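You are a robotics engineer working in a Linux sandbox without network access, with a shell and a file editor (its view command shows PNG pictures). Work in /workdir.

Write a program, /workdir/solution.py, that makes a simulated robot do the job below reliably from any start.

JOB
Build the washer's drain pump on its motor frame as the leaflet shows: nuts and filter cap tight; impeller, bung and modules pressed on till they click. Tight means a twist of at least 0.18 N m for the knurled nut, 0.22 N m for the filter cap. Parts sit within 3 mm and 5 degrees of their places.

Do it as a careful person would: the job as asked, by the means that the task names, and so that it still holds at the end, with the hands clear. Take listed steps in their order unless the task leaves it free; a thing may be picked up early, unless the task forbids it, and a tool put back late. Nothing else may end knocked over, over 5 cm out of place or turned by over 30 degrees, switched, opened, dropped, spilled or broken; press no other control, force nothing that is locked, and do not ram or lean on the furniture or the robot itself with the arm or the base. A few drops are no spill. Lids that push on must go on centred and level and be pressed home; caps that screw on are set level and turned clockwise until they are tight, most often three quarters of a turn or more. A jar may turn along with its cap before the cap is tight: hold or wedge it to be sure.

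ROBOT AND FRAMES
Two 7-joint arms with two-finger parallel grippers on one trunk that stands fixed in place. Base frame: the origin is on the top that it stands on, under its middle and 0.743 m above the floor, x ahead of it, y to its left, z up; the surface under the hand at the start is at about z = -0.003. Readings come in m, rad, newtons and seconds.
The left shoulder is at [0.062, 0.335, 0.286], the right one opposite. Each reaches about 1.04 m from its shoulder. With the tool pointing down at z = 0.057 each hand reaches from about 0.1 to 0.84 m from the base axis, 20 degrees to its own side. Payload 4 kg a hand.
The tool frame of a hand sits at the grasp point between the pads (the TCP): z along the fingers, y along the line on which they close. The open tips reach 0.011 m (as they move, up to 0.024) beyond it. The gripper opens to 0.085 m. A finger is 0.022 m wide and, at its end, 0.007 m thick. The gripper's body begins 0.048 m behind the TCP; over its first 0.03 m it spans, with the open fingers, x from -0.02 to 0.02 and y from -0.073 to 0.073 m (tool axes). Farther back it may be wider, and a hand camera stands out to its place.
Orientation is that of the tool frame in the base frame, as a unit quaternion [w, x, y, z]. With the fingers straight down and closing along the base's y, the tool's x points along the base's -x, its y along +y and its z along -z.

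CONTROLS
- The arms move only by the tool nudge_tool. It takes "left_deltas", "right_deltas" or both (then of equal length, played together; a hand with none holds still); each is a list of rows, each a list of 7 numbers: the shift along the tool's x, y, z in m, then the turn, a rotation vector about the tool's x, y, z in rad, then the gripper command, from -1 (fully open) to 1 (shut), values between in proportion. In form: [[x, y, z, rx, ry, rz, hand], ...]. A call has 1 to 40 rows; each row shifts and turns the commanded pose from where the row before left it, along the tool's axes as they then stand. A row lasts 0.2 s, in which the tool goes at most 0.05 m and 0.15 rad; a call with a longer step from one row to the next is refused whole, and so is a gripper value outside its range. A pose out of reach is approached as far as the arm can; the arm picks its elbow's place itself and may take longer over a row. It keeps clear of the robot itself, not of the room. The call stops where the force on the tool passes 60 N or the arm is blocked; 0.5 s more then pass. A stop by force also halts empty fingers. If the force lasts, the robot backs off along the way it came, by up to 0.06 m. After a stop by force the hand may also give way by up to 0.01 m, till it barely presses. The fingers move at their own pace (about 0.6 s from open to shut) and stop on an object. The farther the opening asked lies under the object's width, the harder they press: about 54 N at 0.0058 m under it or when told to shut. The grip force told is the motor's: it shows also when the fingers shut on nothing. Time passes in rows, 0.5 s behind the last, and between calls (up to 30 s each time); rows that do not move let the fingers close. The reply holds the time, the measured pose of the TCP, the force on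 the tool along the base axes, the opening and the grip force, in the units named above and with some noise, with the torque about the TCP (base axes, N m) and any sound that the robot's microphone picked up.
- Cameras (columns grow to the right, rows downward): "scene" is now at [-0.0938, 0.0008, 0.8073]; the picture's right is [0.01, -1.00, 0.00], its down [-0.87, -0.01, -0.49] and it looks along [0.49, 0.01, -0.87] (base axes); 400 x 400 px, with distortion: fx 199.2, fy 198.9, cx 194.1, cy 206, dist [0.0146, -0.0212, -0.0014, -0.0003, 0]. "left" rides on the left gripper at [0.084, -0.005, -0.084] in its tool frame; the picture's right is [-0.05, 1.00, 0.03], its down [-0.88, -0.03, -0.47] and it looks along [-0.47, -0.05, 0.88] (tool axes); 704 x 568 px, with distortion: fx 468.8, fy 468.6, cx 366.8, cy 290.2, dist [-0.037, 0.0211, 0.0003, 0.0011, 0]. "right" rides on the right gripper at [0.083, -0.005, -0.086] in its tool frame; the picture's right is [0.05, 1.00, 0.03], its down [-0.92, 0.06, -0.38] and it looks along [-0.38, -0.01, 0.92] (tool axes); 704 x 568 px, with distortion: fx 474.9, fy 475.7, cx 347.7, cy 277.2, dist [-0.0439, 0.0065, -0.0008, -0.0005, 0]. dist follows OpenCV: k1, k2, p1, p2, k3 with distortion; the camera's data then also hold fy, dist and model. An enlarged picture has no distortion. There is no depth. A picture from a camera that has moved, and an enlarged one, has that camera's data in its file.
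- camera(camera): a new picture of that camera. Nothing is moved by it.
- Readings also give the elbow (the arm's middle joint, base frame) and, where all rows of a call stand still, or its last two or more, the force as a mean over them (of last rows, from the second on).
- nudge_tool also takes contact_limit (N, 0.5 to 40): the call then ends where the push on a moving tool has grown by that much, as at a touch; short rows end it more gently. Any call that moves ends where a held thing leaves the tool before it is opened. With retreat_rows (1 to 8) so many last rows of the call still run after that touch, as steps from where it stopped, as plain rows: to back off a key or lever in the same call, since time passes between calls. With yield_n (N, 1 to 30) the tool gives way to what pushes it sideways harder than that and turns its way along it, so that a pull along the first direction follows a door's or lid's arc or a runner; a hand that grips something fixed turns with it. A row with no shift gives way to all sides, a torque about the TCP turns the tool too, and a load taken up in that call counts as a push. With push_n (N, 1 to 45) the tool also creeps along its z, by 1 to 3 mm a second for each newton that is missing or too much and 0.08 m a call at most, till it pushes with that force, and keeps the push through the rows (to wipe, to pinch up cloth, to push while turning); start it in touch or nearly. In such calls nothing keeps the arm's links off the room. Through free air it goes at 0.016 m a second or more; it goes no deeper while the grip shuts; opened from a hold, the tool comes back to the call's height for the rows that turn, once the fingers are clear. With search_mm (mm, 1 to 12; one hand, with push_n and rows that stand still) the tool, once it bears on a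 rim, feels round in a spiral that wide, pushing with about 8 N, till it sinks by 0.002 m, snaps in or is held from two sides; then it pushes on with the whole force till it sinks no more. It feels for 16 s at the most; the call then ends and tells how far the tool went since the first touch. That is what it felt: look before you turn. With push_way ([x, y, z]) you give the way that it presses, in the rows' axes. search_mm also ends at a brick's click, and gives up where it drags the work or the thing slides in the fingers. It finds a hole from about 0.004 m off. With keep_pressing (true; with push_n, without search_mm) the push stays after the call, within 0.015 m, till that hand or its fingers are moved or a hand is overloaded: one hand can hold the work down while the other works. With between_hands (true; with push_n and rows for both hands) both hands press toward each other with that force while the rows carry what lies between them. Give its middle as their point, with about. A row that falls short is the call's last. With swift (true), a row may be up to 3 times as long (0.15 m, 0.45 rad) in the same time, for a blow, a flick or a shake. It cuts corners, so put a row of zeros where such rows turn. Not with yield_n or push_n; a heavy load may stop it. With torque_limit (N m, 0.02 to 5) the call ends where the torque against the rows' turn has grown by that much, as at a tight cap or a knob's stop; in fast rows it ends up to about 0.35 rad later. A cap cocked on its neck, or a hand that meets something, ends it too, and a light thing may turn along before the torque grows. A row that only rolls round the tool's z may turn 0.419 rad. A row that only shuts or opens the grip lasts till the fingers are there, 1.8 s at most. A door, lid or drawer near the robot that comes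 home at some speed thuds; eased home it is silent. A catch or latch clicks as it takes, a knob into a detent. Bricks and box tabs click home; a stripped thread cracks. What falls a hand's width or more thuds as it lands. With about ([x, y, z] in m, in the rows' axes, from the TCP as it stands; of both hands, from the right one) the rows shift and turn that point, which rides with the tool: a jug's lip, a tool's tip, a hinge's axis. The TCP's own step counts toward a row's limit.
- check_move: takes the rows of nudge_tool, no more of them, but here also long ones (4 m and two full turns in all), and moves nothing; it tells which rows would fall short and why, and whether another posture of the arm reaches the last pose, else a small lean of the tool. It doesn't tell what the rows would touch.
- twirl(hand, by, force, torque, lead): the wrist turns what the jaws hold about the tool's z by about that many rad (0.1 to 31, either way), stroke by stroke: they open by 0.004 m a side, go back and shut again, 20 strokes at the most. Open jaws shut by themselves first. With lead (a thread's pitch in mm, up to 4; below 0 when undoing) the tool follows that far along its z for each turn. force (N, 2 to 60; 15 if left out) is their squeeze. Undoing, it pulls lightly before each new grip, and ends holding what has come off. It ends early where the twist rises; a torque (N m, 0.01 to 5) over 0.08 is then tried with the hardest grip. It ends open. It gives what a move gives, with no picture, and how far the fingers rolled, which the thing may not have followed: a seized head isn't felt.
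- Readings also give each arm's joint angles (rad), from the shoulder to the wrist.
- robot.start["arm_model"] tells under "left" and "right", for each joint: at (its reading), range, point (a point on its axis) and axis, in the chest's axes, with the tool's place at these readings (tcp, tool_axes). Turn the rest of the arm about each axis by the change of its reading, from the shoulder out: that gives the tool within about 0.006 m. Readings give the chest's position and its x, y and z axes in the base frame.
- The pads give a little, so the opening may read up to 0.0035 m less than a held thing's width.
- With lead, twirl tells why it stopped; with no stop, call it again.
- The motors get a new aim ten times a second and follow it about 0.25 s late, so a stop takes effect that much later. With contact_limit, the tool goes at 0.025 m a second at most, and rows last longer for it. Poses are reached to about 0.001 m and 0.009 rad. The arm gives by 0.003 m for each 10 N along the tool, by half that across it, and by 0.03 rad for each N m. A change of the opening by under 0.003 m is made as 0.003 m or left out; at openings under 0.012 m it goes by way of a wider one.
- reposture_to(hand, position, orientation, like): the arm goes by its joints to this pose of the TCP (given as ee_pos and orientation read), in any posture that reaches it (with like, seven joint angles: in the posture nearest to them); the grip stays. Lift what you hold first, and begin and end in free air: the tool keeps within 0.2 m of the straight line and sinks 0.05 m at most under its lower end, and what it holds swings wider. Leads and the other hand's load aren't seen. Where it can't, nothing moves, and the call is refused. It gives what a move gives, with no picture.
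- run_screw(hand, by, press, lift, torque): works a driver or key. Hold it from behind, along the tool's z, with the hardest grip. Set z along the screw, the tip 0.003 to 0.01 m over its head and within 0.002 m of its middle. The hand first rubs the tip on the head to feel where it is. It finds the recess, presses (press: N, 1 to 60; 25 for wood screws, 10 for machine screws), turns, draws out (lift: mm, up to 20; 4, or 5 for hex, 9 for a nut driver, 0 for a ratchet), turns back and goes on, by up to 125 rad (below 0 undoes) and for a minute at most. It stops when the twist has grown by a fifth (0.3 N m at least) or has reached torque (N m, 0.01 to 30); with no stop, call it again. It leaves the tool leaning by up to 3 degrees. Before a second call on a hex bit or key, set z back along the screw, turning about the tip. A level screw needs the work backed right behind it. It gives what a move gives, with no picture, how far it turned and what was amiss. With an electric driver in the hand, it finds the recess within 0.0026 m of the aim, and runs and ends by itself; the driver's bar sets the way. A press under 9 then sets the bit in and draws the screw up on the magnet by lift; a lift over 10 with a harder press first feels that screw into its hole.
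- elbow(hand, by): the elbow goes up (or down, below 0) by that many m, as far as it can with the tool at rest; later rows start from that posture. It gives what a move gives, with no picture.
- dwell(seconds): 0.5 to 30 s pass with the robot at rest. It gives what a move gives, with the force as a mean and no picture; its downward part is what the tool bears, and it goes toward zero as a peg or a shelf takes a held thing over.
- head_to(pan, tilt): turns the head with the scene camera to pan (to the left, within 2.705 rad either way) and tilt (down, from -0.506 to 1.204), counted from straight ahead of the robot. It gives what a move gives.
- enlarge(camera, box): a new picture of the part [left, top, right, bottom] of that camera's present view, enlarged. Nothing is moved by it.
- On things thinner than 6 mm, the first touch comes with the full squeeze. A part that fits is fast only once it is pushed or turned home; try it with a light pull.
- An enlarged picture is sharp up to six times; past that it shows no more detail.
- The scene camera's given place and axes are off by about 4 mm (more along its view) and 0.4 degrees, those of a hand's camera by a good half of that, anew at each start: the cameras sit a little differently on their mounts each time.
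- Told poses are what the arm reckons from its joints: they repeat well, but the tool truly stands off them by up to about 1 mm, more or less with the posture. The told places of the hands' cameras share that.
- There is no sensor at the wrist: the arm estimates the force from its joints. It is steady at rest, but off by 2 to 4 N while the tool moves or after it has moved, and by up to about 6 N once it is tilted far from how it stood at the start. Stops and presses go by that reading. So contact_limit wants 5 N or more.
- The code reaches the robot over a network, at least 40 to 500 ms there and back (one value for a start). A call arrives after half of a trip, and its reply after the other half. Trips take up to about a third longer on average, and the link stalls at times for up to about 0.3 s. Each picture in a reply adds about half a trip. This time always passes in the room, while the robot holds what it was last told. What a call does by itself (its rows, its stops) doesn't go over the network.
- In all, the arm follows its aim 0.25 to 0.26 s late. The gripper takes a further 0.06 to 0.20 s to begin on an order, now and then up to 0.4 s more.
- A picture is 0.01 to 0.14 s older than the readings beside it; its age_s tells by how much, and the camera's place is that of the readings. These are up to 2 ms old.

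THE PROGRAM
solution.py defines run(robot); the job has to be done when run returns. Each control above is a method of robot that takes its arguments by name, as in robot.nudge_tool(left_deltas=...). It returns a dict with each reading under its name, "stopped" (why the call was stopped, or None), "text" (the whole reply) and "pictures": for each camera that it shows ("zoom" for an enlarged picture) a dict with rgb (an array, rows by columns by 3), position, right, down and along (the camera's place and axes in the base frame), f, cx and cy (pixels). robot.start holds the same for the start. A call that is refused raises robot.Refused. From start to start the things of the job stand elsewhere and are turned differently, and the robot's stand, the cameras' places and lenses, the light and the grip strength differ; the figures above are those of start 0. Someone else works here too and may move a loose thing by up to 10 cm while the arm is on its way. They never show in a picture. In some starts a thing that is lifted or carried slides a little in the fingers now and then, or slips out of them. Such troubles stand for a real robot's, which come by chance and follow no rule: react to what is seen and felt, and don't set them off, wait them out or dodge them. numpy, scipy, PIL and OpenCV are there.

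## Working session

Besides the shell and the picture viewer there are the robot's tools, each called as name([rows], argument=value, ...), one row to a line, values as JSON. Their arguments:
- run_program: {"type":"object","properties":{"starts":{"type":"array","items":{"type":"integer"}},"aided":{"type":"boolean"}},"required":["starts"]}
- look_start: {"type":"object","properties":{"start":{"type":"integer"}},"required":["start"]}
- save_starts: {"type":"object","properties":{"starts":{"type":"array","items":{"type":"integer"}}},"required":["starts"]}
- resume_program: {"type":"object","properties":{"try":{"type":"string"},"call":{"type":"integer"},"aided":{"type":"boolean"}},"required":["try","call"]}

Start 0 reads:
time_s: 0.0
left_ee_pos: [0.3677, 0.0797, 0.3545]
left_orientation: [0.0, 0.0, 1.0, -0.001]
left_wrist_force: [0.0, 0.0, 0.0]
left_wrist_torque: [0.0, 0.0, 0.0]
left_grip_width: 0.0853
left_grip_force: 0.1
left_joint angles: [0.459, 0.215, -0.283, 1.471, 0.059, 1.463, 2.4]
left_elbow: [0.1419, 0.296, 0.6969]
right_ee_pos: [0.4706, -0.2712, 0.2977]
right_orientation: [0.0, 0.0, 1.0, 0.001]
right_wrist_force: [0.0, 0.0, 0.0]
right_wrist_torque: [0.0, 0.0, 0.0]
right_grip_width: 0.0853
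right_grip_force: 0.1
right_joint angles: [-0.642, 0.557, -1.274, 1.548, 0.534, 1.435, 2.48]
right_elbow: [0.228, -0.468, 0.6459]
chest position: [0.0, 0.0, 0.2861]
chest axes: [[1.0, 0.0003, 0.0], [-0.0003, 1.0, 0.0], [0.0, 0.0, 1.0]]
head pan, tilt: [0.012, 1.063]
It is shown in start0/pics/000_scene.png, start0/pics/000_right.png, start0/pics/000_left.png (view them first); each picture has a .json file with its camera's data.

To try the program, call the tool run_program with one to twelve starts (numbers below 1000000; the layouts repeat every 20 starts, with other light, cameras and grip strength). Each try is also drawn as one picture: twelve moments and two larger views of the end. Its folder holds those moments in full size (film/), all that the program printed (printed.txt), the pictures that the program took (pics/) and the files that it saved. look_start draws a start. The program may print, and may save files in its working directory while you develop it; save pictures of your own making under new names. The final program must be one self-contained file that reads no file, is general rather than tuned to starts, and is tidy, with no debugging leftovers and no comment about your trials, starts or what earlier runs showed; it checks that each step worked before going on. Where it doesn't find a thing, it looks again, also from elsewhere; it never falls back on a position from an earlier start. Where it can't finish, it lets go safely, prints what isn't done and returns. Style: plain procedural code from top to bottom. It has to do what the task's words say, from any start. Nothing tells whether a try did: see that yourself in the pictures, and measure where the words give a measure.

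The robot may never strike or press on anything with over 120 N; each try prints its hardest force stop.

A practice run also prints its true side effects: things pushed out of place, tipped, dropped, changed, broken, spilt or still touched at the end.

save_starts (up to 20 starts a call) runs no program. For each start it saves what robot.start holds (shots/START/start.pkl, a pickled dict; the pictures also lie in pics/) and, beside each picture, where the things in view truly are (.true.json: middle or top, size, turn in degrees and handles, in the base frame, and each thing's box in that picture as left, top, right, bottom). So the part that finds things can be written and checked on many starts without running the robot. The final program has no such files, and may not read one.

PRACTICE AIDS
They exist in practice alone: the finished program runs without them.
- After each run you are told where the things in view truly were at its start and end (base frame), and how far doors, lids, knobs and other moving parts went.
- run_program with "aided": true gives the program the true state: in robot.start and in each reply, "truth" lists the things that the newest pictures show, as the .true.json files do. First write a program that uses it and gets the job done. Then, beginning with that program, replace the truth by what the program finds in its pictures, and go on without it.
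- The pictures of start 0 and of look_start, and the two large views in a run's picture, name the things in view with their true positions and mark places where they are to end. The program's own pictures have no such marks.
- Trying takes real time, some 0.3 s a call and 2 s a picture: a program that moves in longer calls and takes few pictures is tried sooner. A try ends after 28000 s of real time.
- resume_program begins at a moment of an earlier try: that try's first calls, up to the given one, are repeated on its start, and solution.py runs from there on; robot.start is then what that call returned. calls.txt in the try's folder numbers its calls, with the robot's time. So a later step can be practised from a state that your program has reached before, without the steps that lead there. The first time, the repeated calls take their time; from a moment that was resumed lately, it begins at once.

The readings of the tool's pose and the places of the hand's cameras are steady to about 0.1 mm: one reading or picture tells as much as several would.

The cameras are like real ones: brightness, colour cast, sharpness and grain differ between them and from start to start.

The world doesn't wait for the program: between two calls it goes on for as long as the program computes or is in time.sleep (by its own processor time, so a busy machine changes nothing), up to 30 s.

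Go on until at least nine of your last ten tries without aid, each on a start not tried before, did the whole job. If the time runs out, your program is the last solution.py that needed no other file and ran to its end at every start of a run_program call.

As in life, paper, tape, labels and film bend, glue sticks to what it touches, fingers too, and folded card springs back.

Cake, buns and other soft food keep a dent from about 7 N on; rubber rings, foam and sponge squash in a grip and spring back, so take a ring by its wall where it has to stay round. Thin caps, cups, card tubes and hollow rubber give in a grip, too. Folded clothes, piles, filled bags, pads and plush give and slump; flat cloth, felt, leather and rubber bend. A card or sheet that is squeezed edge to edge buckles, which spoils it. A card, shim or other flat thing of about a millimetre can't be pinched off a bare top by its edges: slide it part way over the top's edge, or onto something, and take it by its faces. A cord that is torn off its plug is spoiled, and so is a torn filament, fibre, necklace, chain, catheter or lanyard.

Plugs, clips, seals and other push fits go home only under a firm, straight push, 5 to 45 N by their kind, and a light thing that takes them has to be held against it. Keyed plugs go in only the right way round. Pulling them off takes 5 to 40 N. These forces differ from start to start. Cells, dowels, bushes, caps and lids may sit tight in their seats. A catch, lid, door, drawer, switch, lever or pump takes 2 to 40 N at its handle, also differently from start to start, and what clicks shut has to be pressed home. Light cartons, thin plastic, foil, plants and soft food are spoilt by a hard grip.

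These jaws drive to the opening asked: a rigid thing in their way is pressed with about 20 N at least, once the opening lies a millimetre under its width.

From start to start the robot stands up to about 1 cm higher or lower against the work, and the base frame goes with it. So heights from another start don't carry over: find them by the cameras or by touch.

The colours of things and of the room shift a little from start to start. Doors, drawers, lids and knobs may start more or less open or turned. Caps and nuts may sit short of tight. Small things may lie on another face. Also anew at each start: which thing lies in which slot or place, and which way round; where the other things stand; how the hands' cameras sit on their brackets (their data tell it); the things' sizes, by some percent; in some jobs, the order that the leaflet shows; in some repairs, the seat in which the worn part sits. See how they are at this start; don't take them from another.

```bash
cd /workdir; ls -laR . | head -50; cat start0/pics/*.json
```

```text
.:
total 16
drwxr-xr-x  4 agent agent 4096 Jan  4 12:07 .
drwxr-xr-x 22 root  root  4096 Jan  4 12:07 ..
drwxr-xr-x  2 agent agent 4096 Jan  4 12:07 pics
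drwxr-xr-x  3 agent agent 4096 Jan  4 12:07 start0

./pics:
total 8
drwxr-xr-x 2 agent agent 4096 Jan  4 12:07 .
drwxr-xr-x 4 agent agent 4096 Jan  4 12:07 ..

./start0:
total 12
drwxr-xr-x 3 agent agent 4096 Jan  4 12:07 .
drwxr-xr-x 4 agent agent 4096 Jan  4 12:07 ..
drwxr-xr-x 2 agent agent 4096 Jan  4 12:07 pics

./start0/pics:
total 1220
drwxr-xr-x 2 agent agent   4096 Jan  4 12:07 .
drwxr-xr-x 3 agent agent   4096 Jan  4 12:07 ..
-rw-r--r-- 1 agent agent    277 Jan  1  1970 000_left.json
-rw-r--r-- 1 agent agent 549250 Jan  1  1970 000_left.png
-rw-r--r-- 1 agent agent    281 Jan  1  1970 000_right.json
-rw-r--r-- 1 agent agent 431566 Jan  1  1970 000_right.png
-rw-r--r-- 1 agent agent    279 Jan  1  1970 000_scene.json
-rw-r--r-- 1 agent agent 241401 Jan  1  1970 000_scene.png
{"position": [0.2839, 0.0747, 0.4386], "right": [0.0476, 0.9984, -0.0307], "down": [0.8814, -0.0275, 0.4715], "along": [0.4699, -0.0496, -0.8813], "f": 468.8, "cx": 366.8, "cy": 290.2, "fy": 468.6, "dist": [-0.037, 0.0211, 0.0003, 0.0011, 0], "model": "radial", "age_s": 0.026}{"position": [0.3874, -0.2756, 0.3839], "right": [-0.0472, 0.9984, -0.0314], "down": [0.9237, 0.0556, 0.3792], "along": [0.3803, -0.0111, -0.9248], "f": 474.9, "cx": 347.7, "cy": 277.2, "fy": 475.7, "dist": [-0.0439, 0.0065, -0.0008, -0.0005, 0], "model": "radial", "age_s": 0.026}{"position": [-0.0938, 0.0008, 0.8073], "right": [0.0119, -0.9999, 0.0], "down": [-0.8738, -0.0104, -0.4862], "along": [0.4861, 0.0058, -0.8739], "f": 199.2, "cx": 194.1, "cy": 206.0, "fy": 198.9, "dist": [0.0146, -0.0212, -0.0014, -0.0003, 0], "model": "radial", "age_s": 0.039}
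```

View /workdir/start0/pics/000_scene.png

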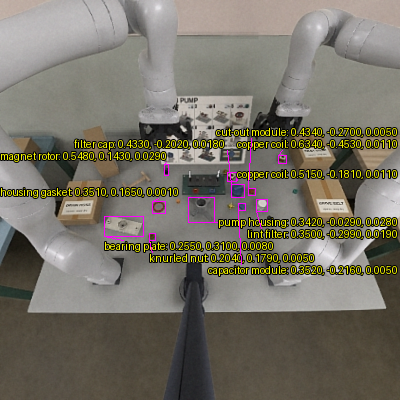

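View /workdir/start0/pics/000_right.png

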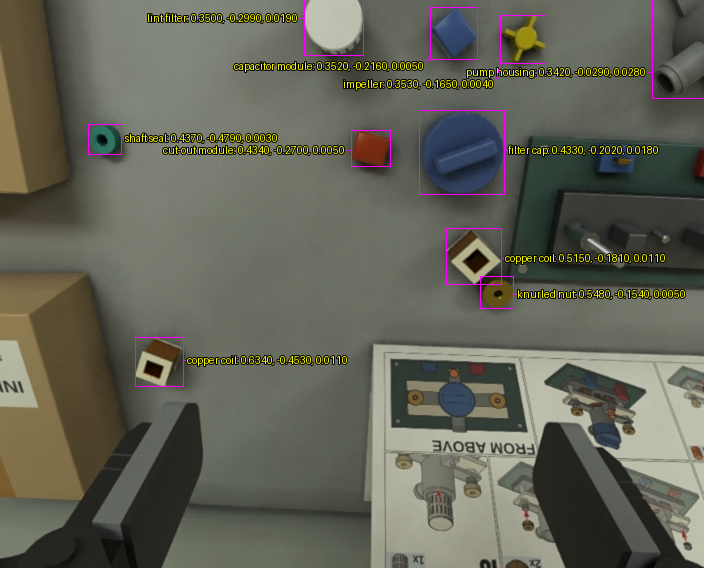

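View /workdir/start0/pics/000_left.png

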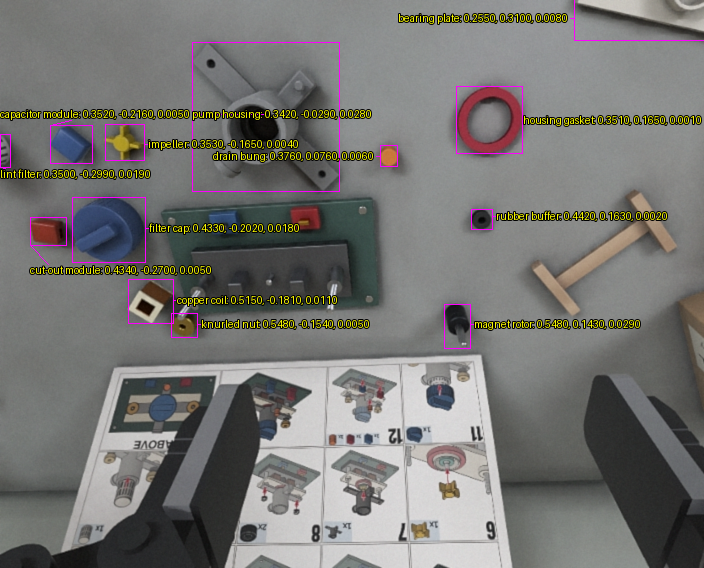

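save_starts(starts=[0,1,2,3,4,5,6,7,8,9])

```text
shots/0: start.pkl, pics/000_scene.true.json, pics/000_right.true.json, pics/000_left.true.json
shots/1: start.pkl, pics/000_scene.true.json, pics/000_right.true.json, pics/000_left.true.json
shots/2: start.pkl, pics/000_scene.true.json, pics/000_right.true.json, pics/000_left.true.json
shots/3: start.pkl, pics/000_scene.true.json, pics/000_right.true.json, pics/000_left.true.json
shots/4: start.pkl, 
shots/5: start.pkl, pics/000_scene.true.json, pics/000_right.true.json, pics/000_left.true.json
shots/6: start.pkl, pics/000_scene.true.json, pics/000_right.true.json, pics/000_left.true.json
shots/7: start.pkl, pics/000_scene.true.json, pics/000_right.true.json, pics/000_left.true.json
shots/8: start.pkl, pics/000_scene.true.json, pics/000_right.true.json, pics/000_left.true.json
shots/9: start.pkl, pics/000_scene.true.json, pics/000_right.true.json, pics/000_left.true.json
```

look_start(start=0)

```text
time_s: 0.0
left_ee_pos: [0.3677, 0.0797, 0.3545]
left_orientation: [0.0, 0.0, 1.0, -0.001]
left_wrist_force: [0.0, 0.0, 0.0]
left_wrist_torque: [0.0, 0.0, 0.0]
left_grip_width: 0.0853
left_grip_force: 0.1
left_joint angles: [0.459, 0.215, -0.283, 1.471, 0.059, 1.463, 2.4]
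left_elbow: [0.1419, 0.296, 0.6969]
right_ee_pos: [0.4706, -0.2712, 0.2977]
right_orientation: [0.0, 0.0, 1.0, 0.001]
right_wrist_force: [0.0, 0.0, 0.0]
right_wrist_torque: [0.0, 0.0, 0.0]
right_grip_width: 0.0853
right_grip_force: 0.1
right_joint angles: [-0.642, 0.557, -1.274, 1.548, 0.534, 1.435, 2.48]
right_elbow: [0.228, -0.468, 0.6459]
chest position: [0.0, 0.0, 0.2861]
chest axes: [[1.0, 0.0003, 0.0], [-0.0003, 1.0, 0.0], [0.0, 0.0, 1.0]]
head pan, tilt: [0.012, 1.063]
pictures: runs/002_start0/pics/000_scene.png, runs/002_start0/pics/000_right.png, runs/002_start0/pics/000_left.png
```

```bash
cd /workdir; ls -R shots/0 shots/4 runs; cat shots/0/pics/000_scene.true.json; echo; cat shots/0/pics/000_left.true.json; echo; nproc; free -g; python3 -c "
import pickle
d=pickle.load(open('shots/0/start.pkl','rb'))
for k,v in d.items():
    if k!='pictures': print(k,v)
for k,v in d['pictures'].items(): print(k,{a:(b if a!='rgb' else b.shape) for a,b in v.items()})
"; pip list 2>/dev/null
```

```text
runs:
002_start0

runs/002_start0:
pics

runs/002_start0/pics:
000_left.json
000_left.png
000_right.json
000_right.png
000_scene.json
000_scene.png

shots/0:
pics
start.pkl

shots/0/pics:
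000_left.json
000_left.png
000_left.true.json
000_right.json
000_right.png
000_right.true.json
000_scene.json
000_scene.png
000_scene.true.json

shots/4:
pics
start.pkl

shots/4/pics:
000_left.json
000_left.png
000_right.json
000_right.png
000_scene.json
000_scene.png
{"time_s": 0.0, "things": [{"name": "magnet rotor", "centre": [0.548, 0.143, 0.029], "size": [0.023, 0.023, 0.063], "yaw": -99.0, "tilt": 0, "foot_top_z": [-0.003, 0.06], "box": [164, 164, 168, 175]}, {"name": "copper coil", "centre": [0.515, -0.181, 0.011], "size": [0.027, 0.027, 0.028], "yaw": 139.0, "tilt": 0, "foot_top_z": [-0.003, 0.025], "box": [227, 172, 236, 181]}, {"name": "copper coil", "centre": [0.634, -0.453, 0.011], "size": [0.027, 0.027, 0.028], "yaw": 159.0, "tilt": 0, "foot_top_z": [-0.003, 0.025], "box": [278, 155, 286, 163]}, {"name": "bearing plate", "centre": [0.255, 0.31, 0.008], "size": [0.156, 0.057, 0.021], "yaw": -103.0, "tilt": 0, "foot_top_z": [-0.003, 0.018], "box": [104, 216, 143, 236]}, {"name": "shaft seal", "centre": [0.437, -0.479, 0.003], "size": [0.022, 0.022, 0.011], "yaw": -131.0, "tilt": 0, "foot_top_z": [-0.003, 0.008]}, {"name": "housing gasket", "centre": [0.351, 0.165, 0.001], "corners": [[0.337, 0.188, -0.002], [0.329, 0.15, -0.002], [0.367, 0.145, -0.002], [0.374, 0.176, -0.002]], "top_z": 0.004, "box": [152, 201, 165, 213]}, {"name": "pump housing", "centre": [0.342, -0.029, 0.028], "size": [0.154, 0.106, 0.061], "yaw": -139.0, "tilt": 0, "foot_top_z": [-0.003, 0.058], "box": [188, 197, 214, 222]}, {"name": "rubber buffer", "centre": [0.442, 0.163, 0.002], "size": [0.018, 0.018, 0.009], "yaw": 29.0, "tilt": 0, "foot_top_z": [-0.003, 0.006]}, {"name": "lint filter", "centre": [0.35, -0.299, 0.019], "size": [0.037, 0.037, 0.044], "yaw": 68.0, "tilt": 0, "foot_top_z":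 [-0.003, 0.042], "box": [256, 199, 267, 211]}, {"name": "impeller", "centre": [0.353, -0.165, 0.004], "size": [0.031, 0.031, 0.014], "yaw": 74.0, "tilt": 0, "foot_top_z": [-0.003, 0.011]}, {"name": "knurled nut", "centre": [0.204, 0.179, 0.005], "size": [0.026, 0.026, 0.015], "yaw": -17.0, "tilt": 0, "foot_top_z": [-0.003, 0.012], "box": [149, 233, 155, 240]}, {"name": "knurled nut", "centre": [0.548, -0.154, 0.005], "size": [0.026, 0.026, 0.015], "yaw": 23.0, "tilt": 0, "foot_top_z": [-0.003, 0.012]}, {"name": "filter cap", "centre": [0.433, -0.202, 0.018], "size": [0.058, 0.058, 0.041], "yaw": -67.0, "tilt": 0, "foot_top_z": [-0.003, 0.039], "box": [231, 184, 244, 197]}, {"name": "drain bung", "centre": [0.376, 0.076, 0.006], "size": [0.016, 0.016, 0.018], "yaw": 44.0, "tilt": 0, "foot_top_z": [-0.003, 0.015]}, {"name": "cut-out module", "centre": [0.434, -0.27, 0.005], "size": [0.022, 0.015, 0.026], "yaw": -12.0, "tilt": 90, "foot_top_z": [-0.003, 0.012], "box": [248, 188, 255, 195]}, {"name": "capacitor module", "centre": [0.352, -0.216, 0.005], "size": [0.022, 0.015, 0.026], "yaw": 132.0, "tilt": 90, "foot_top_z": [-0.003, 0.012], "box": [238, 203, 245, 210]}]}
{"time_s": 0.0, "things": [{"name": "magnet rotor", "centre": [0.548, 0.143, 0.029], "size": [0.023, 0.023, 0.063], "yaw": -99.0, "tilt": 0, "foot_top_z": [-0.003, 0.06], "box": [444, 304, 470, 348]}, {"name": "copper coil", "centre": [0.515, -0.181, 0.011], "size": [0.027, 0.027, 0.028], "yaw": 139.0, "tilt": 0, "foot_top_z": [-0.003, 0.025], "box": [128, 279, 173, 323]}, {"name": "copper coil", "centre": [0.634, -0.453, 0.011], "size": [0.027, 0.027, 0.028], "yaw": 159.0, "tilt": 0, "foot_top_z": [-0.003, 0.025]}, {"name": "bearing plate", "centre": [0.255, 0.31, 0.008], "size": [0.156, 0.057, 0.021], "yaw":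 -103.0, "tilt": 0, "foot_top_z": [-0.003, 0.018], "box": [574, -8, 736, 40]}, {"name": "shaft seal", "centre": [0.437, -0.479, 0.003], "size": [0.022, 0.022, 0.011], "yaw": -131.0, "tilt": 0, "foot_top_z": [-0.003, 0.008]}, {"name": "housing gasket", "centre": [0.351, 0.165, 0.001], "corners": [[0.337, 0.188, -0.002], [0.329, 0.15, -0.002], [0.367, 0.145, -0.002], [0.374, 0.176, -0.002]], "top_z": 0.004, "box": [456, 86, 522, 153]}, {"name": "pump housing", "centre": [0.342, -0.029, 0.028], "size": [0.154, 0.106, 0.061], "yaw": -139.0, "tilt": 0, "foot_top_z": [-0.003, 0.058], "box": [192, 42, 339, 191]}, {"name": "rubber buffer", "centre": [0.442, 0.163, 0.002], "size": [0.018, 0.018, 0.009], "yaw": 29.0, "tilt": 0, "foot_top_z": [-0.003, 0.006], "box": [471, 209, 492, 229]}, {"name": "lint filter", "centre": [0.35, -0.299, 0.019], "size": [0.037, 0.037, 0.044], "yaw": 68.0, "tilt": 0, "foot_top_z": [-0.003, 0.042], "box": [0, 134, 10, 167]}, {"name": "impeller", "centre": [0.353, -0.165, 0.004], "size": [0.031, 0.031, 0.014], "yaw": 74.0, "tilt": 0, "foot_top_z": [-0.003, 0.011], "box": [105, 124, 144, 160]}, {"name": "knurled nut", "centre": [0.204, 0.179, 0.005], "size": [0.026, 0.026, 0.015], "yaw": -17.0, "tilt": 0, "foot_top_z": [-0.003, 0.012]}, {"name": "knurled nut", "centre": [0.548, -0.154, 0.005], "size": [0.026, 0.026, 0.015], "yaw": 23.0, "tilt": 0, "foot_top_z": [-0.003, 0.012], "box": [171, 313, 197, 337]}, {"name": "filter cap", "centre": [0.433, -0.202, 0.018], "size": [0.058, 0.058, 0.041], "yaw": -67.0, "tilt": 0, "foot_top_z": [-0.003, 0.039], "box": [72, 197, 145, 262]}, {"name": "drain bung", "centre": [0.376, 0.076, 0.006], "size": [0.016, 0.016, 0.018], "yaw": 44.0, "tilt": 0, "foot_top_z": [-0.003, 0.015], "box": [380, 145, 397, 166]}, {"name":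 "cut-out module", "centre": [0.434, -0.27, 0.005], "size": [0.022, 0.015, 0.026], "yaw": -12.0, "tilt": 90, "foot_top_z": [-0.003, 0.012], "box": [30, 217, 66, 245]}, {"name": "capacitor module", "centre": [0.352, -0.216, 0.005], "size": [0.022, 0.015, 0.026], "yaw": 132.0, "tilt": 90, "foot_top_z": [-0.003, 0.012], "box": [50, 125, 92, 163]}]}
2
               total        used        free      shared  buff/cache   available
Mem:               3           0           3           0           0           3
Swap:              0           0           0
stopped None
text time_s: 0.0
left_ee_pos: [0.3677, 0.0797, 0.3545]
left_orientation: [0.0, 0.0, 1.0, -0.001]
left_wrist_force: [0.0, 0.0, 0.0]
left_wrist_torque: [0.0, 0.0, 0.0]
left_grip_width: 0.0853
left_grip_force: 0.1
left_joint angles: [0.459, 0.215, -0.283, 1.471, 0.059, 1.463, 2.4]
left_elbow: [0.1419, 0.296, 0.6969]
right_ee_pos: [0.4706, -0.2712, 0.2977]
right_orientation: [0.0, 0.0, 1.0, 0.001]
right_wrist_force: [0.0, 0.0, 0.0]
right_wrist_torque: [0.0, 0.0, 0.0]
right_grip_width: 0.0853
right_grip_force: 0.1
right_joint angles: [-0.642, 0.557, -1.274, 1.548, 0.534, 1.435, 2.48]
right_elbow: [0.228, -0.468, 0.6459]
chest position: [0.0, 0.0, 0.2861]
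chest axes: [[1.0, 0.0003, 0.0], [-0.0003, 1.0, 0.0], [0.0, 0.0, 1.0]]
head pan, tilt: [0.012, 1.063]
time_s 0.0
left_ee_pos [0.3677, 0.0797, 0.3545]
left_orientation [0.0, 0.0, 1.0, -0.001]
left_wrist_force [0.0, 0.0, 0.0]
left_wrist_torque [0.0, 0.0, 0.0]
left_grip_width 0.0853
left_grip_force 0.1
left_joint angles [0.459, 0.215, -0.283, 1.471, 0.059, 1.463, 2.4]
left_elbow [0.1419, 0.296, 0.6969]
right_ee_pos [0.4706, -0.2712, 0.2977]
right_orientation [0.0, 0.0, 1.0, 0.001]
right_wrist_force [0.0, 0.0, 0.0]
right_wrist_torque [0.0, 0.0, 0.0]
right_grip_width 0.0853
right_grip_force 0.1
right_joint angles [-0.642, 0.557, -1.274, 1.548, 0.534, 1.435, 2.48]
right_elbow [0.228, -0.468, 0.6459]
chest position [0.0, 0.0, 0.2861]
chest axes [[1.0, 0.0003, 0.0], [-0.0003, 1.0, 0.0], [0.0, 0.0, 1.0]]
head pan, tilt [0.012, 1.063]
arm_model {'left': {'at': [0.4585, 0.21555, -0.28327, 1.47044, 0.05986, 1.46259, 2.3993], 'range': [[-3.05433, 3.05433], [-2.19911, 2.19911], [-3.05433, 3.05433], [0.03491, 2.53073], [-3.05433, 3.05433], [-2.04204, 2.04204], [-3.05433, 3.05433]], 'point': [[0.06, 0.33, -0.1283], [0.0624, 0.3348, 0.0], [0.1055, 0.3206, 0.2055], [0.1416, 0.296, 0.4114], [0.2901, 0.1512, 0.3896], [0.3676, 0.0799, 0.3784], [0.3677, 0.0796, 0.2109]], 'axis': [[0.0, 0.0, -1.0], [0.4426, 0.8967, 0.0], [0.1918, -0.0946, 0.9769], [0.6698, 0.7401, -0.0598], [0.7329, -0.6719, -0.1065], [0.6757, 0.7371, -0.0003], [0.0009, -0.0012, -1.0]], 'slides': [False, False, False, False, False, False, False], 'tcp': [0.3678, 0.0794, 0.0689], 'tool_axes': [[-1.0, -0.0003, -0.0009], [-0.0003, 1.0, -0.0012], [0.0009, -0.0012, -1.0]]}, 'right': {'at': [-0.64263, 0.55676, -1.27461, 1.54776, 0.53477, 1.43484, 2.47924], 'range': [[-3.05433, 3.05433], [-2.19911, 2.19911], [-3.05433, 3.05433], [0.03491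, 2.53073], [-3.05433, 3.05433], [-2.04204, 2.04204], [-3.05433, 3.05433]], 'point': [[0.06, -0.33, -0.1283], [0.0568, -0.3343, 0.0], [0.1419, -0.406, 0.1786], [0.2279, -0.4681, 0.3605], [0.3877, -0.3364, 0.3357], [0.4703, -0.2717, 0.3214], [0.4703, -0.2714, 0.154]], 'axis': [[0.0, 0.0, 1.0], [0.5993, 0.8005, 0.0], [-0.423, 0.3167, -0.849], [-0.4752, 0.7203, 0.5054], [-0.7811, -0.6097, 0.1346], [-0.6153, 0.7883, 0.0004], [-0.0006, -0.001, 1.0]], 'slides': [False, False, False, False, False, False, False], 'tcp': [0.4704, -0.2712, 0.0119], 'tool_axes': [[-1.0, -0.0004, -0.0006], [-0.0004, 1.0, 0.001], [0.0006, 0.001, -1.0]]}}
scene {'position': array([-9.380e-02,  8.000e-04,  8.073e-01]), 'right': array([ 0.0119, -0.9999,  0.    ]), 'down': array([-0.8738, -0.0104, -0.4862]), 'along': array([ 0.4861,  0.0058, -0.8739]), 'f': 199.2, 'cx': 194.1, 'cy': 206.0, 'fy': 198.9, 'dist': array([ 0.0146, -0.0212, -0.0014, -0.0003,  0.    ]), 'model': 'radial', 'age_s': 0.039, 'rgb': (400, 400, 3)}
right {'position': array([ 0.3874, -0.2756,  0.3839]), 'right': array([-0.0472,  0.9984, -0.0314]), 'down': array([0.9237, 0.0556, 0.3792]), 'along': array([ 0.3803, -0.0111, -0.9248]), 'f': 474.9, 'cx': 347.7, 'cy': 277.2, 'fy': 475.7, 'dist': array([-0.0439,  0.0065, -0.0008, -0.0005,  0.    ]), 'model': 'radial', 'age_s': 0.026, 'rgb': (568, 704, 3)}
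left {'position': array([0.2839, 0.0747, 0.4386]), 'right': array([ 0.0476,  0.9984, -0.0307]), 'down': array([ 0.8814, -0.0275,  0.4715]), 'along': array([ 0.4699, -0.0496, -0.8813]), 'f': 468.8, 'cx': 366.8, 'cy': 290.2, 'fy': 468.6, 'dist': array([-0.037 ,  0.0211,  0.0003,  0.0011,  0.    ]), 'model': 'radial', 'age_s': 0.026, 'rgb': (568, 704, 3)}
```

save_starts(starts=[10,11,12,13,14,15,16,17,18,19])

```text
shots/10: start.pkl, pics/000_scene.true.json, pics/000_right.true.json, pics/000_left.true.json
shots/11: start.pkl, pics/000_scene.true.json, pics/000_right.true.json, pics/000_left.true.json
shots/12: start.pkl, pics/000_scene.true.json, pics/000_right.true.json, pics/000_left.true.json
shots/13: start.pkl, pics/000_scene.true.json, pics/000_right.true.json, pics/000_left.true.json
shots/14: start.pkl, pics/000_scene.true.json, pics/000_right.true.json, pics/000_left.true.json
shots/15: start.pkl, pics/000_scene.true.json, pics/000_right.true.json, pics/000_left.true.json
shots/16: start.pkl, pics/000_scene.true.json, pics/000_right.true.json, pics/000_left.true.json
shots/17: start.pkl, pics/000_scene.true.json, pics/000_right.true.json, pics/000_left.true.json
shots/18: start.pkl, pics/000_scene.true.json, pics/000_right.true.json, pics/000_left.true.json
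shots/19: start.pkl, pics/000_scene.true.json, pics/000_right.true.json, pics/000_left.true.json
```

```bash
cd /workdir; python3 -V; python3 -c "
import numpy, scipy, cv2, PIL; print(numpy.__version__, scipy.__version__, cv2.__version__, PIL.__version__)
import importlib
for m in ['torch','sklearn','matplotlib','numba','jax','mujoco','skimage']:
    try: importlib.import_module(m); print(m,'ok')
    except Exception as e: print(m,'no')
"; which gcc g++ cc clang; mkdir -p tmp; python3 -c "
import pickle, numpy as np, cv2
for k in range(5):
    ims=[]
    for s in range(4*k,4*k+4):
        d=pickle.load(open(f'shots/{s}/start.pkl','rb'))
        im=d['pictures']['scene']['rgb'][70:290,20:380]
        im=cv2.resize(im,None,fx=2.5,fy=2.5,interpolation=cv2.INTER_CUBIC)
        cv2.putText(im,str(s),(10,30),0,1,(255,255,0),2)
        ims.append(im)
    cv2.imwrite(f'tmp/sc{k}.png',np.vstack([np.hstack(ims[:2]),np.hstack(ims[2:])])[:,:,::-1])
"
```

```text
Python 3.13.15
2.3.5 1.16.1 4.12.0 12.3.0
torch no
sklearn no
matplotlib no
numba no
jax no
mujoco ok
skimage nowhich: no gcc in (/usr/local/sbin:/usr/local/bin:/usr/sbin:/usr/bin:/sbin:/bin)
which: no g++ in (/usr/local/sbin:/usr/local/bin:/usr/sbin:/usr/bin:/sbin:/bin)
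which: no cc in (/usr/local/sbin:/usr/local/bin:/usr/sbin:/usr/bin:/sbin:/bin)
which: no clang in (/usr/local/sbin:/usr/local/bin:/usr/sbin:/usr/bin:/sbin:/bin)
```

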